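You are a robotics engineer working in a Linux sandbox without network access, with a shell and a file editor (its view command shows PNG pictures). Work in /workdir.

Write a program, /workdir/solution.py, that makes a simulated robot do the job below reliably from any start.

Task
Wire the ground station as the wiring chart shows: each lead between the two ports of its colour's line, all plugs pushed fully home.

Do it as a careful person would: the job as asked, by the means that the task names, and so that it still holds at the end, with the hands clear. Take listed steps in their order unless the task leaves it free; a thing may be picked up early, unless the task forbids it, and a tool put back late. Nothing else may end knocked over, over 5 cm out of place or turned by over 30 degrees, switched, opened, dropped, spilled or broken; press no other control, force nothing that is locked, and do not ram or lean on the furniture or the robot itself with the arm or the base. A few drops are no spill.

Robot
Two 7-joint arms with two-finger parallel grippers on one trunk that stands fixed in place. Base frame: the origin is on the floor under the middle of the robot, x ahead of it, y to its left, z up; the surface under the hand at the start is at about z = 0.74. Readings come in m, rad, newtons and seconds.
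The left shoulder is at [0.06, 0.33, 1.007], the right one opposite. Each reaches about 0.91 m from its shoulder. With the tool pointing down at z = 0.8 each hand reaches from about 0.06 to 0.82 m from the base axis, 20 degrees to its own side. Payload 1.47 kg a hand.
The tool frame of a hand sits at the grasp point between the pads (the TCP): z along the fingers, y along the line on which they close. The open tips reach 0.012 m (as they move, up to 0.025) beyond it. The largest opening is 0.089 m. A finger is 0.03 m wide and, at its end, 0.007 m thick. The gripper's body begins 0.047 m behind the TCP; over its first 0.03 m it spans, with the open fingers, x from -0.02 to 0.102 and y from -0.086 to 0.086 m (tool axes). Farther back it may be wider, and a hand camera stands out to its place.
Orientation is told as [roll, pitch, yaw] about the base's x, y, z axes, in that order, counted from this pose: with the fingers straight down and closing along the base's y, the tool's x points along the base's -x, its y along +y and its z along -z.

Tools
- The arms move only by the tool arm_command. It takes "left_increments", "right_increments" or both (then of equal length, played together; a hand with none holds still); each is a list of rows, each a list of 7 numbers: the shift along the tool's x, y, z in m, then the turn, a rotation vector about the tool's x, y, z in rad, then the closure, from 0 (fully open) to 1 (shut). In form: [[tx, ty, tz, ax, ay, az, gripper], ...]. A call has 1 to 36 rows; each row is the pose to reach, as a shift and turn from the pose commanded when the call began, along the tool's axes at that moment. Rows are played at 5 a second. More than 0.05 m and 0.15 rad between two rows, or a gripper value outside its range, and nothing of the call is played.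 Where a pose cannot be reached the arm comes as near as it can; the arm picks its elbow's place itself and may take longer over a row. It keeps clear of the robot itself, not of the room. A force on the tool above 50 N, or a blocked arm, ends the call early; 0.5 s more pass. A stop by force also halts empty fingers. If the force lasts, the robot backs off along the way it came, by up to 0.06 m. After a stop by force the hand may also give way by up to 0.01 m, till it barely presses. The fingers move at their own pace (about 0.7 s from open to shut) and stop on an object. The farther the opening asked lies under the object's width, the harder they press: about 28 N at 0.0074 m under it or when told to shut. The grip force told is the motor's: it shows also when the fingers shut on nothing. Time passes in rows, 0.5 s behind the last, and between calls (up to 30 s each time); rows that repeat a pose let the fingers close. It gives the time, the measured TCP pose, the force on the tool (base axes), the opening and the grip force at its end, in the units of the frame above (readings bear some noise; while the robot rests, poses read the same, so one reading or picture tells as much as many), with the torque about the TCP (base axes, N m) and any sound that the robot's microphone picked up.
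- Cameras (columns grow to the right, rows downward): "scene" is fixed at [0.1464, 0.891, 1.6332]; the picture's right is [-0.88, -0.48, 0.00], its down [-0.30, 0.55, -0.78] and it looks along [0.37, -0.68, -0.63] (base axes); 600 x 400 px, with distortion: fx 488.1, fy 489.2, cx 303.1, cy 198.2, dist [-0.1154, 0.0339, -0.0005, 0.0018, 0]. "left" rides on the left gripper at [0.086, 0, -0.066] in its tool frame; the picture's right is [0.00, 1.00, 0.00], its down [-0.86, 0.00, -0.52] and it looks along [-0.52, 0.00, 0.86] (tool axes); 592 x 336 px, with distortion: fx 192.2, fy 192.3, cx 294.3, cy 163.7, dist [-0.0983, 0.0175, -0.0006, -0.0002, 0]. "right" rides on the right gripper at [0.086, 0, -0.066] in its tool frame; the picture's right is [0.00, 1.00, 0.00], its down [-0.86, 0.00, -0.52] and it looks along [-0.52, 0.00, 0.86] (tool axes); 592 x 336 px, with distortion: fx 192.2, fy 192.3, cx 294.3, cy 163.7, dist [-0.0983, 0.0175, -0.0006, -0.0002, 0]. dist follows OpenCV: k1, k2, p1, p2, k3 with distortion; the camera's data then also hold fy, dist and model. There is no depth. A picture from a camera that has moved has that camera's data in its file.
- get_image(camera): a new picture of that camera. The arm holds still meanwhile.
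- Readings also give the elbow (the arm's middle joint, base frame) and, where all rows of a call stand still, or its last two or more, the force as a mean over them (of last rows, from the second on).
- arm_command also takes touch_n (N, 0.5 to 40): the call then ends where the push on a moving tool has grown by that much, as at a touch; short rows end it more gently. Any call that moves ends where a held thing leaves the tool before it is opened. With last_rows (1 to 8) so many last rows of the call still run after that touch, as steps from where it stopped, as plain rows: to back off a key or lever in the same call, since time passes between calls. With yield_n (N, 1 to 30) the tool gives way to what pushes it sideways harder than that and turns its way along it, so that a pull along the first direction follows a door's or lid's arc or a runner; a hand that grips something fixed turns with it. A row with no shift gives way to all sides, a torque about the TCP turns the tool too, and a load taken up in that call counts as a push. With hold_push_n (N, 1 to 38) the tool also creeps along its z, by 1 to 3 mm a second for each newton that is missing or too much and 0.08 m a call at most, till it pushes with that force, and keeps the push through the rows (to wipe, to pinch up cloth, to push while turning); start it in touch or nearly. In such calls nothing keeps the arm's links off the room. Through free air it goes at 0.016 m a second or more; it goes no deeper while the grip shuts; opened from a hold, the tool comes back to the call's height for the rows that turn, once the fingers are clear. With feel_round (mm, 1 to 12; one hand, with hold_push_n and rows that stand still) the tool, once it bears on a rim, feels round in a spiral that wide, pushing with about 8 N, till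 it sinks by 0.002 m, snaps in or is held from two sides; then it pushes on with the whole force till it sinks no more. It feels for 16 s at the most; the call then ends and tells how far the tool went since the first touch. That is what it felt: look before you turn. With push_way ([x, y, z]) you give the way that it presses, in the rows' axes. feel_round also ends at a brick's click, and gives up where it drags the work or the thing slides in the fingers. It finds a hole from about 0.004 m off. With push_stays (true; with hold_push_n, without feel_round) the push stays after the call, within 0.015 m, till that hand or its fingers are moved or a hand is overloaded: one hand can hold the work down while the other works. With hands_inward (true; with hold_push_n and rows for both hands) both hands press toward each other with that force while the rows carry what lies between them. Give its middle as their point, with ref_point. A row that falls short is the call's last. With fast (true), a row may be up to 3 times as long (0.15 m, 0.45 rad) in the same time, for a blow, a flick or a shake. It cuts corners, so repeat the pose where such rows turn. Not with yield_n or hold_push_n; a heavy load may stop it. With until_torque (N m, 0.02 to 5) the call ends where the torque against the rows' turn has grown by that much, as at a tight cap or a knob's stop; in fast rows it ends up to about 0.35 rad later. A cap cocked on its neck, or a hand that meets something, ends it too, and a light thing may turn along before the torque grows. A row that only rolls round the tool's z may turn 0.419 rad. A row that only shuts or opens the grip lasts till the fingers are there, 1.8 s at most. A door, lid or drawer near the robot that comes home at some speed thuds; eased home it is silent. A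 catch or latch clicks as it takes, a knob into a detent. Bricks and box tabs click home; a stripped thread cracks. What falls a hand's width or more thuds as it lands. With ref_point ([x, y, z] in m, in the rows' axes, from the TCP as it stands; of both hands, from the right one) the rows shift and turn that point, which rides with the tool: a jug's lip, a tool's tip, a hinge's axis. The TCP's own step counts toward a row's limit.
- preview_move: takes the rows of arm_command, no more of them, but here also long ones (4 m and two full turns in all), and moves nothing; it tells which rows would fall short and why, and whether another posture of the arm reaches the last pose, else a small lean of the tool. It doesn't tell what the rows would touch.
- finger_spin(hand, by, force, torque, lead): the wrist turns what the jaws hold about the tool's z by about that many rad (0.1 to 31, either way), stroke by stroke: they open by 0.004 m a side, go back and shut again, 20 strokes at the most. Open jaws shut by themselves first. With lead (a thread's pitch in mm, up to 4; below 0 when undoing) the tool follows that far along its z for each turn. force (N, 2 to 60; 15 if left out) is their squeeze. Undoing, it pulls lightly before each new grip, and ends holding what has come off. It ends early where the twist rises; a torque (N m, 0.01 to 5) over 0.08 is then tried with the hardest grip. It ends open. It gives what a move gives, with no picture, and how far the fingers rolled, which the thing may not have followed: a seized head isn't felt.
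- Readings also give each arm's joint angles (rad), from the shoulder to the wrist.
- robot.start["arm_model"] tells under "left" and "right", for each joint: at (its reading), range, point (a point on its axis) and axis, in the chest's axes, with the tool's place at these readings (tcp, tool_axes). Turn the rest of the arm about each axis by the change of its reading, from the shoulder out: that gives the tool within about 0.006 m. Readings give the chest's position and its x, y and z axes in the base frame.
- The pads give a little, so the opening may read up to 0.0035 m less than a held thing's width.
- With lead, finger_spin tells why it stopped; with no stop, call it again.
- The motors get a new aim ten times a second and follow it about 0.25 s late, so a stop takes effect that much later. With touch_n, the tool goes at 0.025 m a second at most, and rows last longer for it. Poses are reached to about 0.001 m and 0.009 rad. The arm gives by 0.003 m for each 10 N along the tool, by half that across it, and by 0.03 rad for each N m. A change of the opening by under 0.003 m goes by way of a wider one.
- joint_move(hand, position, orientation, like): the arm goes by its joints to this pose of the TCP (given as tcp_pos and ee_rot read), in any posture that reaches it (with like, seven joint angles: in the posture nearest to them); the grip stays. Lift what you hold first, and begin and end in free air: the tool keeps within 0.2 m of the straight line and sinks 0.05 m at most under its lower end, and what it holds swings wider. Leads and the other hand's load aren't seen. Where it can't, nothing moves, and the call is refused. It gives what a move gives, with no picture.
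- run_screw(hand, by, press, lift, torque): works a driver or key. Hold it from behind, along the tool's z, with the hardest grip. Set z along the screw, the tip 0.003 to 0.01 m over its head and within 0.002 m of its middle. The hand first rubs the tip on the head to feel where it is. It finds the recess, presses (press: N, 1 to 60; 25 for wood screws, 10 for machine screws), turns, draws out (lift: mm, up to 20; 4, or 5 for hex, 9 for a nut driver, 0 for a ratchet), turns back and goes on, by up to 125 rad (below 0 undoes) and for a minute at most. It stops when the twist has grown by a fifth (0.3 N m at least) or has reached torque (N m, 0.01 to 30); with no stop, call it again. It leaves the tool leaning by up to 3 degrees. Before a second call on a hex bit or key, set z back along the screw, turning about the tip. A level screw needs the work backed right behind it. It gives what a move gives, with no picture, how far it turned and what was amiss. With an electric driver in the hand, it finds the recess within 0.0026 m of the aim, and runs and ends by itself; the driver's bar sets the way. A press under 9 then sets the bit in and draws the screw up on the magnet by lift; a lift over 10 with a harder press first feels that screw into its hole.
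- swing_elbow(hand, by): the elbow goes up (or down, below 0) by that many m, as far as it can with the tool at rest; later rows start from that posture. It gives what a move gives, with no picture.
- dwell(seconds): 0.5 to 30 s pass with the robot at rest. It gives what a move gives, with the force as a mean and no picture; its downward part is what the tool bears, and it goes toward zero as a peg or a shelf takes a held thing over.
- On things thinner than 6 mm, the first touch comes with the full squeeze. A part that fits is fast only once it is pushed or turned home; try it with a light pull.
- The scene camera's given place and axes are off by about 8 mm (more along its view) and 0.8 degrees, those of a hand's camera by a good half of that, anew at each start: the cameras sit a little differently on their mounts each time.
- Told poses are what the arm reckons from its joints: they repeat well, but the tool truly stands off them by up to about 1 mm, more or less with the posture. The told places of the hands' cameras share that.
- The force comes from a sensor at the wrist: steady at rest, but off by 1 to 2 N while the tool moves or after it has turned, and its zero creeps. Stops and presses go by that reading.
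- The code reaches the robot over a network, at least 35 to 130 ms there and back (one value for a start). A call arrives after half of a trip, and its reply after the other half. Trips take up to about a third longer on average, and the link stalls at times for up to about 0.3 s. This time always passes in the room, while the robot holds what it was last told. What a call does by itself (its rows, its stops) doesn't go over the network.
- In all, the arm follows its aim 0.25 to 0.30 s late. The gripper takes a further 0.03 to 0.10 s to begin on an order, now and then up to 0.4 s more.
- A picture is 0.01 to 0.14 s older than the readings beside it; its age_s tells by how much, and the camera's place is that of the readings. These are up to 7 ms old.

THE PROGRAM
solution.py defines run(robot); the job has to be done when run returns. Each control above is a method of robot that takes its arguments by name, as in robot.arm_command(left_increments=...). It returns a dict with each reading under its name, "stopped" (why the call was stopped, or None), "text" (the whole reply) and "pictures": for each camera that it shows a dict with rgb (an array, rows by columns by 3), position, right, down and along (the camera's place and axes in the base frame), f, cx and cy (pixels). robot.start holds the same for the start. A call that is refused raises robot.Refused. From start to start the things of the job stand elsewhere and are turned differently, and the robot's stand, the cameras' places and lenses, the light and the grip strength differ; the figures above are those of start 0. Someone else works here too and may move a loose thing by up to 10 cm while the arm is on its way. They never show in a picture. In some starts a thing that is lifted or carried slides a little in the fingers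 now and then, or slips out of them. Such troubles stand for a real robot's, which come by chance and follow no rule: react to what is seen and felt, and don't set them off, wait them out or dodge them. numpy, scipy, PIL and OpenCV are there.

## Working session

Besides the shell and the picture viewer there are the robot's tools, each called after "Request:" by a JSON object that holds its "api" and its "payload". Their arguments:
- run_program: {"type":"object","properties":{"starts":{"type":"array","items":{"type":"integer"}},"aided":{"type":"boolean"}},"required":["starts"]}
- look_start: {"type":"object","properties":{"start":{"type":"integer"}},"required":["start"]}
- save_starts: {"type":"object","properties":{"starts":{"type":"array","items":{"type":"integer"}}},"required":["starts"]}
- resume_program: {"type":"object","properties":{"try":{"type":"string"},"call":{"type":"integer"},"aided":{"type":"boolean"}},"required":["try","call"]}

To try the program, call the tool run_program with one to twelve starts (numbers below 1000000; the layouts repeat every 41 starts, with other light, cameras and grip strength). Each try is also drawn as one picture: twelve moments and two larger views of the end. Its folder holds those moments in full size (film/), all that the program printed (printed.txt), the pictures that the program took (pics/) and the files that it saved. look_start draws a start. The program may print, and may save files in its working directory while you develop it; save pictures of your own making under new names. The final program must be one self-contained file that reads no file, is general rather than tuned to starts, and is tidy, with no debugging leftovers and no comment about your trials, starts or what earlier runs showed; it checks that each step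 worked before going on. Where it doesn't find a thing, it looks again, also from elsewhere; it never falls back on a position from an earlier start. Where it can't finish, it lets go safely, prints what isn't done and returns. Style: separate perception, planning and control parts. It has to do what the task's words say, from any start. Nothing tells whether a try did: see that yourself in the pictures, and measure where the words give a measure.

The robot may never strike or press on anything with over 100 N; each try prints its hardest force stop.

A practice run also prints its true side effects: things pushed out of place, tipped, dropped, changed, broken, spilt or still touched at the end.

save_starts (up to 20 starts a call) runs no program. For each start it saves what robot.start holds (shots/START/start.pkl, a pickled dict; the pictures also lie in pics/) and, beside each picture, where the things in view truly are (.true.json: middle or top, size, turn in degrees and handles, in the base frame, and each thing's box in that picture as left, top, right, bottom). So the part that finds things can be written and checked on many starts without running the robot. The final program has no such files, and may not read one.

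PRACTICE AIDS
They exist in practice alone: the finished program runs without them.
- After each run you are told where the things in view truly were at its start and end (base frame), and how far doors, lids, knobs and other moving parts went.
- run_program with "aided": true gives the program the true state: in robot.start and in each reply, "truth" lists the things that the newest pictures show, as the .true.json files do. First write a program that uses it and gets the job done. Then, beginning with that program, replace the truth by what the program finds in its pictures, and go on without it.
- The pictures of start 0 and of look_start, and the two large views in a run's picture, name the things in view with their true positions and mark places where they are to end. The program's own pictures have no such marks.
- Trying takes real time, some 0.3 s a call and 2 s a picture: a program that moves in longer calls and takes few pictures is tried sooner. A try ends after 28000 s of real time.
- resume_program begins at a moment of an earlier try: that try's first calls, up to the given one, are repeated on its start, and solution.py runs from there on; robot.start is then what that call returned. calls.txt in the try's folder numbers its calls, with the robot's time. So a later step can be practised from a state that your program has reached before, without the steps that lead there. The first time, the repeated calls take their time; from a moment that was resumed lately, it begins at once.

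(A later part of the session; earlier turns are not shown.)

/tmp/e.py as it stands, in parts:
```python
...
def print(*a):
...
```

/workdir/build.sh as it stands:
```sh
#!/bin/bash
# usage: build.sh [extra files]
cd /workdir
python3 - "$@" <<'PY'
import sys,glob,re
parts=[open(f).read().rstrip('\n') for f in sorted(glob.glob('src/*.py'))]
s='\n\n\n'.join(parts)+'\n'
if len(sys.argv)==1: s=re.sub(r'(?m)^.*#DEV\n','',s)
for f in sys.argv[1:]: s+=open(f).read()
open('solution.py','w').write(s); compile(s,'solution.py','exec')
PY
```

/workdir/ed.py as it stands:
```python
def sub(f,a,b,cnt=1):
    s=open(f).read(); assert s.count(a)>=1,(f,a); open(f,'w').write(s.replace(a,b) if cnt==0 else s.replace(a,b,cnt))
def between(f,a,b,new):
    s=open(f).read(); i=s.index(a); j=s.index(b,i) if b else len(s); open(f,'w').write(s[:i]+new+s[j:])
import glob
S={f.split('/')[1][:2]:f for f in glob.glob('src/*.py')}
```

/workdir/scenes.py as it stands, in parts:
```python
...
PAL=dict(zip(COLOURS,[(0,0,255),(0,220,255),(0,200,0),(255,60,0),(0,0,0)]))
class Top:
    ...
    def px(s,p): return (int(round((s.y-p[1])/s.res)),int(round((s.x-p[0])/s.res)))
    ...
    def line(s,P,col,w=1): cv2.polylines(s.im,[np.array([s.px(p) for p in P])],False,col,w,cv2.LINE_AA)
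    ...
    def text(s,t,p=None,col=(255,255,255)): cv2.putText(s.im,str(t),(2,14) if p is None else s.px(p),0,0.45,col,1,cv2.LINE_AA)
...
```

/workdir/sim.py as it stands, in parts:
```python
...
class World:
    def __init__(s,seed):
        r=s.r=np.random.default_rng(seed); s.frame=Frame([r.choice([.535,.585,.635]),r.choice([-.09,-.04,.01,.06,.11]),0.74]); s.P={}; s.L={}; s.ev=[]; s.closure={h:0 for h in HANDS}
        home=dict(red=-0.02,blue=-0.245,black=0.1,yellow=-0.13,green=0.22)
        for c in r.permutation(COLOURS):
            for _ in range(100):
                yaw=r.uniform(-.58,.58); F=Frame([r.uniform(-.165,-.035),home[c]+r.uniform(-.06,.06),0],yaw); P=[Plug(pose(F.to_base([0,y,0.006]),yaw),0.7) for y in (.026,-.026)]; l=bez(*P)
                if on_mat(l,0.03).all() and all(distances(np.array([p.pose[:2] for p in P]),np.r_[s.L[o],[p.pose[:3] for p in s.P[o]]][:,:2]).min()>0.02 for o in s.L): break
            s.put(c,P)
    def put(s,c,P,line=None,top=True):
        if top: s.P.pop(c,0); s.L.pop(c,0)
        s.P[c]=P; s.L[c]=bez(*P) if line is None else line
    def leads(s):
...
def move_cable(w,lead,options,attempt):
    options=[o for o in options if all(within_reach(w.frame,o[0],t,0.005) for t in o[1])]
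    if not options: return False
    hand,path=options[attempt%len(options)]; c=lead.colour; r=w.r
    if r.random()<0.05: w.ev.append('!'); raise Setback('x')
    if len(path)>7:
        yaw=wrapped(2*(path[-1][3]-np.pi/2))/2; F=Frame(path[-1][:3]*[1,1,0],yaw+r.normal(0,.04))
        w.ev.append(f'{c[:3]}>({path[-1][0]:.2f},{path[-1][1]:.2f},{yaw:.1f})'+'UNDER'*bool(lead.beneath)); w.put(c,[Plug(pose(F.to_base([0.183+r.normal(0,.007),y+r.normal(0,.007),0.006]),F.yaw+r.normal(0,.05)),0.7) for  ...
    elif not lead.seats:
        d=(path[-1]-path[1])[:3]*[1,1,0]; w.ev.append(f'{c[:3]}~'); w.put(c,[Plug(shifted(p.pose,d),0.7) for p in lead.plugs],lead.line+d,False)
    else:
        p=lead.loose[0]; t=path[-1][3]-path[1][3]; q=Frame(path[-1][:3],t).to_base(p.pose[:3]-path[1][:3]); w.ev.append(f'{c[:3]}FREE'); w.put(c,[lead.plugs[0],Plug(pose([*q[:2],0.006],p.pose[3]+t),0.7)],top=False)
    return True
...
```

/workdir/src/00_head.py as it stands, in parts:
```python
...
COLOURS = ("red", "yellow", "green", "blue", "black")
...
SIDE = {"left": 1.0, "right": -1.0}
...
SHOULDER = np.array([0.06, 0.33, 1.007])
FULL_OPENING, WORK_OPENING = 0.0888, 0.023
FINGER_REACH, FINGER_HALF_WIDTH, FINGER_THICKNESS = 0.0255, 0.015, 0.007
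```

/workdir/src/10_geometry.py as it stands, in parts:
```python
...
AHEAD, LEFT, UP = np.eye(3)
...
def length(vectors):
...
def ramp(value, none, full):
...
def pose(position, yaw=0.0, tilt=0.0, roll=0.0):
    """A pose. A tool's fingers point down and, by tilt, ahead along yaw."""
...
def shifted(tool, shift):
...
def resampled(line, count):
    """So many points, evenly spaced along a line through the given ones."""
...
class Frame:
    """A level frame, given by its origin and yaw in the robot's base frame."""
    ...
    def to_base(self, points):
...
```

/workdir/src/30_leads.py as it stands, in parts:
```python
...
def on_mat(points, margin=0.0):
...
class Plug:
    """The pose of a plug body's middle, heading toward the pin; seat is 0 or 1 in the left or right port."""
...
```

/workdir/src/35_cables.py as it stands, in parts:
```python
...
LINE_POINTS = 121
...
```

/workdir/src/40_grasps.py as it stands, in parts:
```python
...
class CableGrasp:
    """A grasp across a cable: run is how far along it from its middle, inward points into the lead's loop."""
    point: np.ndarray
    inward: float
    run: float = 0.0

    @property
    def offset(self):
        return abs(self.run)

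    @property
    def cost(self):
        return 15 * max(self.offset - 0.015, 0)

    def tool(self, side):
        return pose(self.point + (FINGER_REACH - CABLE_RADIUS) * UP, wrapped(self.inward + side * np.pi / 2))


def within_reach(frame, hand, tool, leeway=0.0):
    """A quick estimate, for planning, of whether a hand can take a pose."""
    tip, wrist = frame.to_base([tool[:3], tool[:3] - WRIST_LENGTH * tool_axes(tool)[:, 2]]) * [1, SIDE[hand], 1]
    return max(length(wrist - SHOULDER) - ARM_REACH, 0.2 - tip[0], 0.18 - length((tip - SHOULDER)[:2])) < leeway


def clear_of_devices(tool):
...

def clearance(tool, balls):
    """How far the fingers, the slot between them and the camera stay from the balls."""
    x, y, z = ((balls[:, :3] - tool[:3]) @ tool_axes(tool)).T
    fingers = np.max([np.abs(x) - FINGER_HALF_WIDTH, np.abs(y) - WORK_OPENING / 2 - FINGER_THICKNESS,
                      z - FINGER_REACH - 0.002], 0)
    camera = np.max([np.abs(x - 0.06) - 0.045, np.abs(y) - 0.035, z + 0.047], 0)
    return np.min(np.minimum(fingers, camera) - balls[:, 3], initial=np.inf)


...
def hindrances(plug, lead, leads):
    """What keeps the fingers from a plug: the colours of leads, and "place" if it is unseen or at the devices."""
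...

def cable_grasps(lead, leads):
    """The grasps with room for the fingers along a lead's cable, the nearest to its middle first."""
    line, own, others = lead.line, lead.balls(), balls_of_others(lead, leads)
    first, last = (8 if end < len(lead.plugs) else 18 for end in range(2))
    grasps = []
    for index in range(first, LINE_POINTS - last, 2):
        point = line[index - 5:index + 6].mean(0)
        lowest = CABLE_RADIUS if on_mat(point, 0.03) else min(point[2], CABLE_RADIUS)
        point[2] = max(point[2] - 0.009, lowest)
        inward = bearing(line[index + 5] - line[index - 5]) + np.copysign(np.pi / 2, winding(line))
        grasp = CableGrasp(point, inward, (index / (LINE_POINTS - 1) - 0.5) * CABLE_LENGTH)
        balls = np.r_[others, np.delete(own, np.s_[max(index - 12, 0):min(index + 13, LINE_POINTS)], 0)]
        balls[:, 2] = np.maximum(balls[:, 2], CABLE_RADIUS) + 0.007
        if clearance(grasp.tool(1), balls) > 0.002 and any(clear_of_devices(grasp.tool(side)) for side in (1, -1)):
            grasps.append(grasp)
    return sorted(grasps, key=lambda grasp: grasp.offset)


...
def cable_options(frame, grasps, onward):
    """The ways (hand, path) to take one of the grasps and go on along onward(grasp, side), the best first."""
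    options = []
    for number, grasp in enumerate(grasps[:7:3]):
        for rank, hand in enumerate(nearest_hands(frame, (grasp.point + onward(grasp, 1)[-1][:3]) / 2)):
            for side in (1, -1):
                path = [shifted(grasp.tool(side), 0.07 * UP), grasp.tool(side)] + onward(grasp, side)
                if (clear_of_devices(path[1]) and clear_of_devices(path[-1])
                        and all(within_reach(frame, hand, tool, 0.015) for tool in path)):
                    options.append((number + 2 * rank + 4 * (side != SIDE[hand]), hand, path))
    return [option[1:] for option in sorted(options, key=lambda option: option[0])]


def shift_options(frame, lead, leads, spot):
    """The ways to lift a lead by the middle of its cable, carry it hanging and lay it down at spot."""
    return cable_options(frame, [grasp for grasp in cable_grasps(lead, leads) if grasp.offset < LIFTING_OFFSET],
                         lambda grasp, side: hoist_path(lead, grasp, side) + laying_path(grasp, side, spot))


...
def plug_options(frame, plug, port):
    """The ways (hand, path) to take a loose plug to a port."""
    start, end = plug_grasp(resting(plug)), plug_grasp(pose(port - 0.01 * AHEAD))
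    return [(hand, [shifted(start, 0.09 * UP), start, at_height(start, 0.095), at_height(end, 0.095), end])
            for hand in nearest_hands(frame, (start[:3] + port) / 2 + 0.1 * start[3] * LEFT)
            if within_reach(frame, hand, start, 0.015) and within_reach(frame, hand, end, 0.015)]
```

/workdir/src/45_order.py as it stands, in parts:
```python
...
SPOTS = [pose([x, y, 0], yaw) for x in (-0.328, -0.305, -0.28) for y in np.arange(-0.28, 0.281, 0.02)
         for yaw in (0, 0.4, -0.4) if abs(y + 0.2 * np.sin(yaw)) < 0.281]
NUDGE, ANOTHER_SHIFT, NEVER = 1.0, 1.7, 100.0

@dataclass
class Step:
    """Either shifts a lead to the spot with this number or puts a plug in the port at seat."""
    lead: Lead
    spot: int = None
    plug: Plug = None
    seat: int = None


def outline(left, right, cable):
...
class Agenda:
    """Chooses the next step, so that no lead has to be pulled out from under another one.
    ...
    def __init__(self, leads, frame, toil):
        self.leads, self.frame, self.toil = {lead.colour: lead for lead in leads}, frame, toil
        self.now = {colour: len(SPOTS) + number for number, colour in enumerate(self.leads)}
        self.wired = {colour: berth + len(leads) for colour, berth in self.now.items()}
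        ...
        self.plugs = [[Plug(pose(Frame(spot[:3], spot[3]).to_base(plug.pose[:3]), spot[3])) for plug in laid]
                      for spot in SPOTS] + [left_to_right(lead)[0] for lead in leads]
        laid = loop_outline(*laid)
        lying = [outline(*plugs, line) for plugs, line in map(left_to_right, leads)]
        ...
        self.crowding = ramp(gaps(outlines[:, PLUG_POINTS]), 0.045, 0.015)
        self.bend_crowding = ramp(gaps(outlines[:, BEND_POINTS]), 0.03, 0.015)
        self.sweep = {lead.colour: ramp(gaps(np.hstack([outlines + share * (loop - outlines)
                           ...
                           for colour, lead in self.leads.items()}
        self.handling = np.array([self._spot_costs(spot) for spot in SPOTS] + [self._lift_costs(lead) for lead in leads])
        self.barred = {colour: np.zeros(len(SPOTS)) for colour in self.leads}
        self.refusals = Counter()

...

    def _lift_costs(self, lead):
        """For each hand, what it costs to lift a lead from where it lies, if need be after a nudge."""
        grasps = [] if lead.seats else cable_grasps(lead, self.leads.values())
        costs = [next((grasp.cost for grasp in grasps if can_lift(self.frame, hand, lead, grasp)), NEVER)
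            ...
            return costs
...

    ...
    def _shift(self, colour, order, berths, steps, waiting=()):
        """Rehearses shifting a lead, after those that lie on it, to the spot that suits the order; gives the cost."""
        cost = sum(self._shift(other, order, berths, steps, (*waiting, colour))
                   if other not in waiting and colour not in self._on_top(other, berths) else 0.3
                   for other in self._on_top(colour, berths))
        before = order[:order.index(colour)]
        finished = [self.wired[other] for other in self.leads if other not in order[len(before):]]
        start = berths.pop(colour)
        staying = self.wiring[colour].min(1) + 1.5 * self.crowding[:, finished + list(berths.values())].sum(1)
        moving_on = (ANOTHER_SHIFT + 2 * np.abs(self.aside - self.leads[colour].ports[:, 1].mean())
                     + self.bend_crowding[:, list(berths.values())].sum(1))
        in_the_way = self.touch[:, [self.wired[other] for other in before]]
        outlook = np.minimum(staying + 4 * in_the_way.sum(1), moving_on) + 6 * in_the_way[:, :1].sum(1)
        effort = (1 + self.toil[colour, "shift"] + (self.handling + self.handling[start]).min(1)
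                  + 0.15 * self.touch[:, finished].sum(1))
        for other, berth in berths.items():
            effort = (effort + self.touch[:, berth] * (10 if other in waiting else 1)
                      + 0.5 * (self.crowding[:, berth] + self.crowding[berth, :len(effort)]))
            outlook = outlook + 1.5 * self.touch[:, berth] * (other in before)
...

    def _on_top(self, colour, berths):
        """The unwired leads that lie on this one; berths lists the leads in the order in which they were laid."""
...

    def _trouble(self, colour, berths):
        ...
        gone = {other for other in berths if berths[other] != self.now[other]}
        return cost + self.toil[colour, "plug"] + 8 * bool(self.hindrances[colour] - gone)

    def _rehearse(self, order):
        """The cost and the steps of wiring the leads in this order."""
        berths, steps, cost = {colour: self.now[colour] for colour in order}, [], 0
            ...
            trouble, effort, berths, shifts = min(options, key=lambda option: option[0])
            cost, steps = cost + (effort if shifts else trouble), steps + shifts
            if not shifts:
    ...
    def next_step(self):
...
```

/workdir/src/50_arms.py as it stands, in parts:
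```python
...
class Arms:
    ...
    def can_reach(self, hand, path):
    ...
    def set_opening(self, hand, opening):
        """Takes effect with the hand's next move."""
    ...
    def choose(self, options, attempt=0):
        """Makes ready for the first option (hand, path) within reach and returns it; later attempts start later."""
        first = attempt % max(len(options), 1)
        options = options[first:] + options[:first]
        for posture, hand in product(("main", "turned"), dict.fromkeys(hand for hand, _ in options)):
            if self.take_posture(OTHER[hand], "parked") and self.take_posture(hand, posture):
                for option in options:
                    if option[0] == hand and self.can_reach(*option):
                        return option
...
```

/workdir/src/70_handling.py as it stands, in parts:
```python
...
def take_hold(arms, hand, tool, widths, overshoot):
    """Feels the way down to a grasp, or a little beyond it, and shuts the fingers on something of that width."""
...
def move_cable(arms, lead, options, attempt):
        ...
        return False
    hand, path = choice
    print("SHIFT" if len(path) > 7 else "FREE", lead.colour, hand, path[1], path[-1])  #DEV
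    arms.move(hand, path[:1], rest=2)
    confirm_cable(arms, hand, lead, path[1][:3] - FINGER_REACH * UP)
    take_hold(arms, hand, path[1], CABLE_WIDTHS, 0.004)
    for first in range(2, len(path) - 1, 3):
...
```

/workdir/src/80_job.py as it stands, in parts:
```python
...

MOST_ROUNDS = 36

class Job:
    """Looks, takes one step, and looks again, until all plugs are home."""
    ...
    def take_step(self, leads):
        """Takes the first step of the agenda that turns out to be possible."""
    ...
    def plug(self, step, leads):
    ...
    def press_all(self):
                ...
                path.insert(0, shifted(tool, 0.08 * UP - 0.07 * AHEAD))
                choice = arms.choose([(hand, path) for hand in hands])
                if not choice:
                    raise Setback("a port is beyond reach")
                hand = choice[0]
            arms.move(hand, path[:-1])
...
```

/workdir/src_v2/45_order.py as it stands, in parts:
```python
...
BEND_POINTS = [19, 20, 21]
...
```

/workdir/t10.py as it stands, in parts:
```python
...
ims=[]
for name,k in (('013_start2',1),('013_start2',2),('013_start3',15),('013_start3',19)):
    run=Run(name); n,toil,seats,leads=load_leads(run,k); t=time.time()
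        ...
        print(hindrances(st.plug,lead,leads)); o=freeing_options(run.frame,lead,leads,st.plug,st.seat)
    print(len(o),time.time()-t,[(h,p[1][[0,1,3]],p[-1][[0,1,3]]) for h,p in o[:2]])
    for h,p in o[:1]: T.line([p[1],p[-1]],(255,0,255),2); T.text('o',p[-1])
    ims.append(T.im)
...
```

```bash
cd /workdir && python3 - <<'E'
from ed import *
between('sim.py',"        home=dict(","    def put(",'''        box=dict(red=(-.14,-.035,.02),yellow=(-.18,-.17,-.03),green=(-.21,.12,.285),blue=(-.205,-.29,-.15),black=(-.16,.025,.14))
        U=resampled(np.array([(-0.02,.026,.002)]+[(-.172-.026*np.sin(a),.026*np.cos(a),.002) for a in np.linspace(0,np.pi,20)]+[(-.02,-.026,.002)]),LINE_POINTS)
        for c in r.permutation(COLOURS):
            for _ in range(200):
                yaw=r.uniform(-.6,.6); F=Frame([r.uniform(box[c][0],-.045),r.uniform(*box[c][1:]),0],yaw); P=[Plug(pose(F.to_base([0,y,0.006]),yaw),0.7) for y in (.026,-.026)]; l=F.to_base(U)
                if on_mat(l,0.045).all() and all(length(p.pose[:2]-q.pose[:2])>0.036 for o in s.L for q in s.P[o] for p in P): break
            s.put(c,P,l)
''')
sub('sim.py',"r.choice([-.09,-.04,.01,.06,.11])","r.choice([-.09,-.04,.01,.01,.01,.06,.11])")
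sub(S['45'],'''                     + self.bend_crowding[:, list(berths.values())].sum(1))''','''                     + 4 * self.bend_crowding[:, list(berths.values())].sum(1))''')
sub(S['45'],"ramp(gaps(outlines[:, BEND_POINTS]), 0.03, 0.015)","ramp(gaps(outlines[:, BEND_POINTS]), 0.032, 0.01)")
sub(S['45'],"self.touch[:, berth] * (10 if other in waiting else 1)\n","self.touch[:, berth] * (10 if other in waiting else 1) + self.bend_crowding[:, berth]\n")
E
time timeout 570 python3 sim.py 70
```

```text
20 39 [ 0.635 -0.04 ] gre>(-0.30,-0.28,0.0) bla>(-0.30,0.28,0.0) red0UNDER red1 yel1 yelHIND yelHIND yelHIND yelHIND yelHIND yelHIND yelHIND yelHIND yelHIND yelHIND ! yelHIND yelHIND yelHIND yelHIND yelHIND yelHIND yelHIND yelHIND yelHIND yelHIND yelHIND yelHIND yelHIND yelHIND yelHIND yelHIND yelHIND yelHIND ! yelHIND yelHIND yelHIND yelHIND yelHIND
22 39 [0.635 0.01 ] gre>(-0.30,-0.16,0.0) gre0 gre1 bla>(-0.30,-0.16,0.0) blu>(-0.30,0.10,0.0) blu1 blu0 redHIND redHIND redHIND redHIND redHIND redHIND redHIND redHIND redHIND redHIND redHIND redHIND redHIND redHIND redHIND redHIND redHIND redHIND redHIND redHIND redHIND redHIND redHIND redHIND redHIND redHIND redHIND redHIND redHIND redHIND redHIND STUCK STUCK
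54 39 [ 0.535 -0.04 ] redHIND redHIND ! redHIND redHIND redHIND redHIND redHIND redHIND ! redHIND redHIND redHIND redHIND redHIND redHIND redHIND redHIND redHIND redHIND redHIND redHIND redHIND redHIND redHIND redHIND redHIND redHIND redHIND redHIND gre>(-0.28,-0.28,0.0) blu>(-0.30,0.26,0.0) redHIND gre0 gre1 redHIND blu0 blu1 STUCK STUCK
57 39 [0.535 0.01 ] blu>(-0.28,0.28,0.0) gre>(-0.30,-0.20,0.0) gre0 gre1 blaHIND redHIND blaHIND blaHIND redHIND ! blaHIND redHIND blaHIND blaHIND redHIND blaHIND blaHIND redHIND blaHIND blaHIND redHIND blaHIND blaHIND redHIND blaHIND blaHIND redHIND blaHIND blaHIND redHIND blaHIND blaHIND redHIND blaHIND blaHIND redHIND blaHIND blaHIND redHIND blaHIND
19.228571428571428 [(14, 1), (15, 3), (16, 8), (17, 18), (18, 10), (19, 13), (20, 7), (21, 3), (22, 2), (23, 1), (39, 4)] {'FAR': [61], 'CROSS': [61], 'UNDER': [4, 20, 45, 68], 'OVER': [68], 'HIND': [20, 22, 54, 57], 'STUCK': [22, 54], 'FREE': [1, 2, 5, 11, 18, 24, 28, 43, 44, 47, 55, 61, 62, 63, 66, 67, 69]}
real	6m7.872s
user	11m51.017s
sys	0m12.272s
```

```bash
cd /workdir && cat > simv.py <<'E'
"""simv.py seed:round ... -> v/a.png"""
from sim import *
ims=[]
for a in sys.argv[1:]:
    seed,K=map(int,a.split(':')); w=World(seed); job=Job(w); job.wiring=WIRING
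    with contextlib.redirect_stdout(io.StringIO()):
        for k in range(K):
            try: job.take_step(w.leads()); job.setbacks=0
            except Setback: job.setbacks+=1
    L=w.leads(); T=Top(res=0.0013); A=Agenda(L,w.frame,job.toil)
    for l in L:
        T.line(l.line,PAL[l.colour],2); [T.plug(p.pose,PAL[l.colour]) for p in l.plugs]
        if len(l.seats)<2: [cv2.circle(T.im,T.px(g.point),2,(255,255,255),-1) for g in cable_grasps(l,L)]
    T.text(a,col=(0,0,255)); ims.append(T.im)
    print(a,*[f'{l.colour[:3]}{A.handling[A.now[l.colour]].round(1)}<{l.beneath or ""}!{A.hindrances[l.colour] or ""}' for l in L if len(l.seats)<2]); A.next_step()
if len(ims)%2: ims.append(ims[0]*0)
cv2.imwrite('v/a.png',np.vstack([np.hstack(ims[i:i+2]) for i in range(0,len(ims),2)]))
E
python3 simv.py 20:2 22:7 54:0 57:4 | cut -c1-260
```

```text
20:2 red[0. 0.]<{np.str_('yellow')}! yel[1.7 1.7]<! gre[100.   0.]<! blu[0. 0.]<{np.str_('yellow')}!{'yellow'} bla[  0. 100.]<!
AGENDA 10.5 red:seat0 yellow:seat1 blue:(-0.305,0.14,0.0) green:seat0 black:(-0.328,-0.12,0.4) blue:(-0.328,0.20,0.4) blue:seat0 black:seat0
22:7 red[100. 100.]<!{'yellow'} yel[0. 0.]<{np.str_('red')}!{'red'} bla[0. 0.]<!{'green'}
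AGENDA 12.97 red:seat0 yellow:(-0.328,-0.08,0.4) yellow:seat1 black:(-0.280,-0.22,0.0) black:seat1
54:0 red[100. 100.]<!{'black', 'yellow'} yel[0. 0.]<! gre[0. 0.]<! blu[0. 0.]<!{'yellow'} bla[0.2 0.2]<{np.str_('red')}!{'red'}
AGENDA 21.18 red:seat0 green:(-0.280,-0.28,0.0) blue:(-0.305,0.26,0.0) yellow:(-0.328,-0.04,0.0) green:seat0 black:(-0.280,-0.22,0.0) blue:seat0 yellow:seat1 black:seat1
57:4 red[100. 100.]<{np.str_('black')}!{'black'} yel[0.1 0.1]<{np.str_('red'), np.str_('black')}! blu[  0. 100.]<! bla[100. 100.]<!{'red'}
AGENDA 34.75 black:seat0 red:seat0 blue:seat0 yellow:seat1
```

View /workdir/v/a.png

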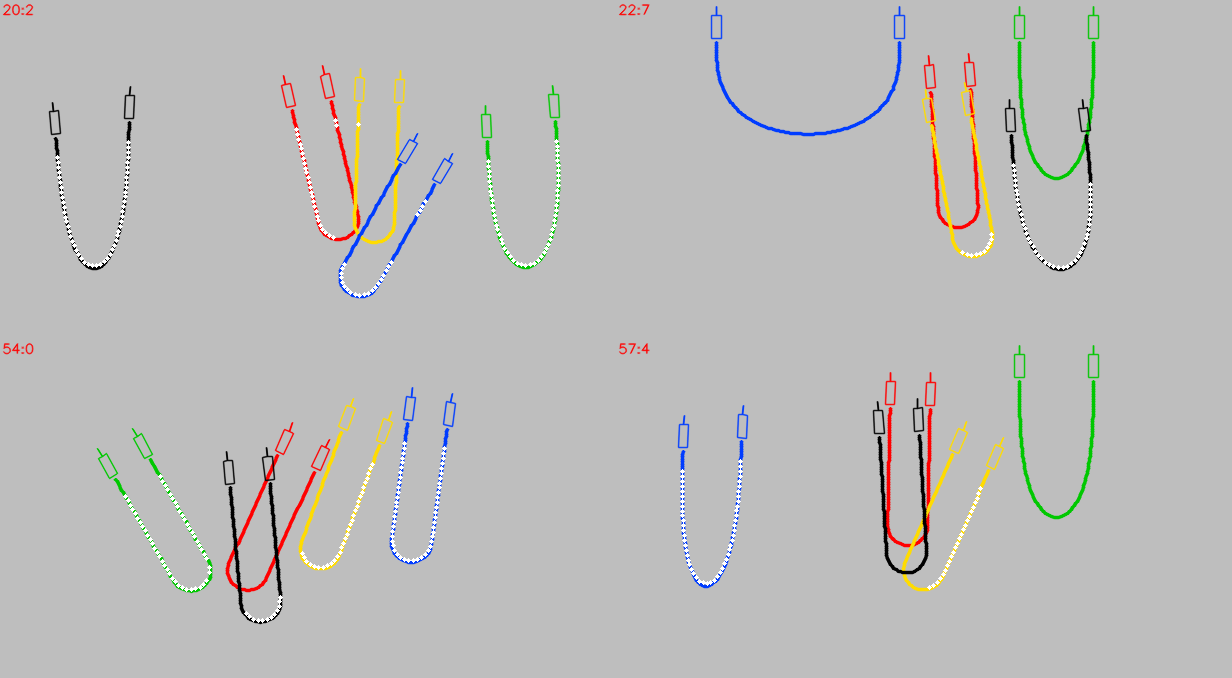

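```bash
cd /workdir && python3 - <<'E'
from ed import *
sub(S['00'],"FULL_OPENING, WORK_OPENING = 0.0888, 0.023","FULL_OPENING, WORK_OPENING, NARROW_OPENING = 0.0888, 0.023, 0.012")
sub(S['40'],"    run: float = 0.0\n","    run: float = 0.0\n    opening: float = WORK_OPENING\n")
sub(S['40'],"return 15 * max(self.offset - 0.015, 0)","return self.offset + 14 * max(self.offset - 0.015, 0) + 0.15 * (self.opening < WORK_OPENING)")
sub(S['40'],"def within_reach(",'''@dataclass
class Option:
    """One way to do a step: the hand, its path and how far its fingers open for the grasp."""
    hand: str
    path: list
    opening: float = WORK_OPENING


def within_reach(''')
sub(S['40'],"def clearance(tool, balls):","def clearance(tool, balls, opening=WORK_OPENING):")
sub(S['40'],"np.abs(y) - WORK_OPENING / 2 - FINGER_THICKNESS","np.abs(y) - opening / 2 - FINGER_THICKNESS")
sub(S['40'],'''        if clearance(grasp.tool(1), balls) > 0.002 and any(clear_of_devices(grasp.tool(side)) for side in (1, -1)):
            grasps.append(grasp)
    return sorted(grasps, key=lambda grasp: grasp.offset)
''','''        if clearance(grasp.tool(1), balls) < 0.002:
            grasp.opening = NARROW_OPENING
        if (clearance(grasp.tool(1), balls, grasp.opening) > 0.001
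                and any(clear_of_devices(grasp.tool(side)) for side in (1, -1))):
            grasps.append(grasp)
    return sorted(grasps, key=lambda grasp: grasp.cost)
''')
sub(S['40'],"the nearest to its middle first.","the best for lifting it first.")
sub(S['40'],"(side != SIDE[hand]), hand, path))\n    return [option[1:] for option in sorted(options, key=lambda option: option[0])]","(side != SIDE[hand]), Option(hand, path, grasp.opening)))\n    return [option for _, option in sorted(options, key=lambda ranked: ranked[0])]")
sub(S['40'],"The ways (hand, path) to","The ways to",0)
sub(S['40'],"return [(hand, [shifted(start, 0.09 * UP)","return [Option(hand, [shifted(start, 0.09 * UP)")
sub(S['50'],"first option (hand, path) within","first option within")
sub(S['50'],"hand for hand, _ in options","option.hand for option in options")
sub(S['50'],"option[0] == hand and self.can_reach(*option)","option.hand == hand and self.can_reach(hand, option.path)")
sub(S['70'],"hand, path = choice\n","hand, path = choice.hand, choice.path\n",0)
sub(S['70'],"    take_hold(arms, hand, path[1], CABLE","    arms.set_opening(hand, choice.opening)\n    take_hold(arms, hand, path[1], CABLE")
sub(S['70'],"path[1], path[-1])  #DEV","path[1], path[-1], choice.opening)  #DEV")
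sub(S['80'],"[(hand, path) for hand in hands]","[Option(hand, path) for hand in hands]")
sub(S['80'],"hand = choice[0]","hand = choice.hand")
sub(S['45'],"[self._lift_costs(lead) for lead in leads])\n","""
                                 + [self._lift_costs(lead, leads) for lead in leads])
        self.handling_alone = {lead.colour: self._lift_costs(lead, [other for other in leads if other.seats])
                               for lead in leads}
""")
sub(S['45'],"for spot in SPOTS] + \n","for spot in SPOTS]\n")
sub(S['45'],"def _lift_costs(self, lead):","def _lift_costs(self, lead, leads):")
sub(S['45'],"from where it lies, if need","from among these leads, if need")
sub(S['45'],"cable_grasps(lead, self.leads.values())","cable_grasps(lead, leads)")
between(S['45'],"        cost = sum(self._shift(other, order","        before = order",'''        cost = 0
        for other in self._on_top(colour, berths):
            if other in waiting or colour in self._on_top(other, berths):
                cost += 0.3
            elif min(self._lifting(other, berths)) >= NEVER:
                cost += 2.5
            else:
                cost += self._shift(other, order, berths, steps, (*waiting, colour))
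        lifting = self._lifting(colour, berths)
''')
sub(S['45'],"        start = berths.pop(colour)\n","        del berths[colour]\n")
sub(S['45'],"self.handling + self.handling[start]","self.handling + lifting")
sub(S['45'],"    def _on_top(self",'''    def _lifting(self, colour, berths):
        """For each hand, what it costs to lift a lead from its berth; it is easier once its neighbours are gone."""
        berth = berths[colour]
        neighbours = [self.now[other] for other in berths if other != colour and berths[other] == self.now[other]]
        alone = berth == self.now[colour] and not self.touch[berth, neighbours].any()
        return self.handling_alone[colour] if alone else self.handling[berth]

    def _on_top(self''')
sub(S['45'],"8 * bool(self.hindrances[colour] - gone)","8 * len(self.hindrances[colour] - gone)")
sub(S['45'],"cost + (effort if shifts else trouble), steps + shifts","cost + (effort if shifts else trouble * (1 + 0.04 * len(order))), steps + shifts")
sub(S['45'],"The cost and the steps of wiring the leads in this order.","The cost and the steps of wiring the leads in this order; trouble counts more the sooner it comes.")
sub('sim.py',"within_reach(w.frame,o[0],t,0.005) for t in o[1]","within_reach(w.frame,o.hand,t,0.005) for t in o.path")
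sub('sim.py',"hand,path=options[attempt%len(options)];","path=options[attempt%len(options)].path;")
E
sed -n '/def _shift/,/def _lifting/p' src/45_order.py; cat > simq.py <<'E'
from sim import *
for r in Pool(2).map(one,[int(a) for a in sys.argv[1:]],1): print(r[0],r[1],r[3],r[2][:330])
E
python3 simq.py 20 22 54 57 61 68
```

```text
    def _shift(self, colour, order, berths, steps, waiting=()):
        """Rehearses shifting a lead, after those that lie on it, to the spot that suits the order; gives the cost."""
        cost = 0
        for other in self._on_top(colour, berths):
            if other in waiting or colour in self._on_top(other, berths):
                cost += 0.3
            elif min(self._lifting(other, berths)) >= NEVER:
                cost += 2.5
            else:
                cost += self._shift(other, order, berths, steps, (*waiting, colour))
        lifting = self._lifting(colour, berths)
        before = order[:order.index(colour)]
        finished = [self.wired[other] for other in self.leads if other not in order[len(before):]]
        del berths[colour]
        staying = self.wiring[colour].min(1) + 1.5 * self.crowding[:, finished + list(berths.values())].sum(1)
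        moving_on = (ANOTHER_SHIFT + 2 * np.abs(self.aside - self.leads[colour].ports[:, 1].mean())
                     + 4 * self.bend_crowding[:, list(berths.values())].sum(1))
        in_the_way = self.touch[:, [self.wired[other] for other in before]]
        outlook = np.minimum(staying + 4 * in_the_way.sum(1), moving_on) + 6 * in_the_way[:, :1].sum(1)
        effort = (1 + self.toil[colour, "shift"] + (self.handling + lifting).min(1)
                  + 0.15 * self.touch[:, finished].sum(1))
        for other, berth in berths.items():
            effort = (effort + self.touch[:, berth] * (10 if other in waiting else 1) + self.bend_crowding[:, berth]
                      + 0.5 * (self.crowding[:, berth] + self.crowding[berth, :len(effort)]))
            outlook = outlook + 1.5 * self.touch[:, berth] * (other in before)
        berths[colour] = int(((effort + outlook)[:len(SPOTS)] + self.barred[colour]).argmin())
        steps.append(Step(self.leads[colour], spot=berths[colour]))
        return cost + effort[berths[colour]] + self.barred[colour][berths[colour]]

    def _lifting(self, colour, berths):
20 17 [ 0.635 -0.04 ] gre>(-0.30,-0.28,0.0) bla>(-0.30,0.28,0.0) red0UNDER red1 yel>(-0.30,0.04,-0.4) yel1 yel0 bla>(-0.33,0.04,-0.4) blu>(-0.33,0.20,0.4) gre0 gre1 bla0 bla1 ! blu>(-0.33,0.20,0.4) blu0 blu1
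22 15 [0.635 0.01 ] gre>(-0.30,-0.16,0.0) gre0 gre1 bla>(-0.30,-0.16,0.0) blu>(-0.30,0.10,0.0) blu1 blu0 red>(-0.33,0.28,-0.4) yel1 yel0 bla>(-0.28,-0.22,0.0) bla1 bla0 red1 red0
54 18 [ 0.535 -0.04 ] gre>(-0.28,-0.28,0.0) ! ! red~ blu>(-0.30,0.26,0.0) yel>(-0.33,-0.12,0.4) gre0 gre1 red>(-0.30,0.20,0.0) bla>(-0.28,-0.22,0.0) red1 red0 blu0 blu1 yel1 yel0 bla1 bla0
57 13 [0.535 0.01 ] blu>(-0.28,0.28,0.0) gre>(-0.30,-0.20,0.0) gre0 gre1 bla>(-0.28,-0.22,0.0) red0 red1 blu0 blu1 yel1 yel0 bla1 bla0
61 21 [0.585 0.01 ] gre>(-0.30,0.28,0.0) yel>(-0.33,0.24,0.0) bla>(-0.30,-0.16,0.0) red0 red1 yel>(-0.28,-0.02,0.0) gre>(-0.30,0.28,0.0) yel1 ! yel0 bla>(-0.33,-0.12,0.4) blu>(-0.30,0.14,0.0) gre>(-0.30,-0.26,0.4) gre0 gre1 bla0 blaFREE bla1 blu>(-0.33,0.20,0.4) blu0 blu1
68 15 [0.585 0.01 ] red0 red1OVER yel>(-0.33,-0.04,0.0) blu>(-0.33,0.18,-0.4) gre>(-0.33,-0.18,0.0) gre0 gre1 blu>(-0.30,0.26,0.0) bla>(-0.28,-0.22,0.0)UNDER yel1 yel0 blu0 blu1 bla1 bla0
```

```bash
cd /workdir && python3 - <<'E'
from ed import *
sub(S['45'],'''            else:
                cost += self._shift(other, order''','''            elif other in self._on_top(colour, berths):
                cost += self._shift(other, order''')
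sub(S['80'],"MOST_ROUNDS = 36","MOST_ROUNDS = 40")
sub('t10.py',"[(h,p[1][[0,1,3]],p[-1][[0,1,3]]) for h,p in o[:2]]","[(x.hand,x.path[1][[0,1,3]],x.path[-1][[0,1,3]],x.opening) for x in o[:2]]")
sub('t10.py',"for h,p in o[:1]:","for p in [x.path for x in o[:1]]:")
sub('t10.py',"(('013_start2',1),('013_start2',2),('013_start3',15),('013_start3',19))","(('017_start12',22),('017_start15',21),('017_start55',16),('017_start84',9),('017_start15',9),('017_start16',15))")
E
python3 t10.py | cut -c1-200; ./build.sh devwrap.py; (python3 sim.py 240 100 > /tmp/sim1.txt 2>&1 &)
```

```text
AGENDA 8.32 blue:seat0
{'red'}
4 0.7086019515991211 [('left', array([-0.2228,  0.0855,  1.1224]), array([-0.2283,  0.1443,  1.1224]), 0.012), ('right', array([-0.2228,  0.0855, -2.0192]), array([-0.2283,  0.1443, -2.0192]), 0.012)]
AGENDA 8.57 green:(-0.305,0.10,0.0) blue:(-0.328,0.18,0.4) black:seat0 green:(-0.280,-0.16,-0.4) green:seat0 blue:seat0
shift 4
12 0.828627347946167 [('right', array([-0.2739, -0.2022, -2.6746]), array([-0.2868, -0.2505, -2.6746]), 0.023), ('right', array([-0.2853, -0.2612, -1.0179]), array([-0.2983, -0.3095, -1.0179]), 0.023)
AGENDA 4.42 blue:(-0.305,0.14,0.0) black:seat0 blue:(-0.328,0.26,0.0) blue:seat0
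shift 6
12 0.6422305107116699 [('right', array([-0.2904, -0.2012, -2.0566]), array([-0.2554, -0.2012, -2.0566]), 0.023), ('right', array([-0.2946, -0.2129, -1.7669]), array([-0.2596, -0.2129, -1.7669]), 0.023
AGENDA 9.68 black:(-0.305,0.24,0.0) red:seat0 green:(-0.305,-0.04,0.0) yellow:(-0.305,0.10,0.0) green:seat1 black:(-0.328,-0.04,0.0) black:seat0 yellow:(-0.328,0.06,-0.4) yellow:seat1
shift 6
12 0.7290942668914795 [('left', array([-0.3294,  0.0598,  0.5063]), array([-0.3119,  0.0901,  0.5063]), 0.023), ('left', array([-0.3095,  0.0649, -0.0092]), array([-0.292 ,  0.0953, -0.0092]), 0.012)]
AGENDA 4.78 blue:(-0.305,0.10,0.0) green:(-0.305,-0.20,0.0) green:seat0 black:seat0 blue:(-0.328,0.18,0.4) blue:seat0
shift 0
12 0.6811738014221191 [('right', array([-0.3319, -0.2258, -0.2684]), array([-0.3071, -0.2506, -0.2684]), 0.023), ('right', array([-0.3265, -0.1669, -2.8976]), array([-0.3017, -0.1916, -2.8976]), 0.012
AGENDA 0.0 black:seat1
{'green'}
12 0.6351408958435059 [('right', array([-0.1741, -0.081 , -0.8447]), array([-0.1607, -0.1693, -0.0912]), 0.023), ('right', array([-0.1865, -0.0664, -0.8818]), array([-0.18  , -0.1693, -0.0947]), 0.023
```

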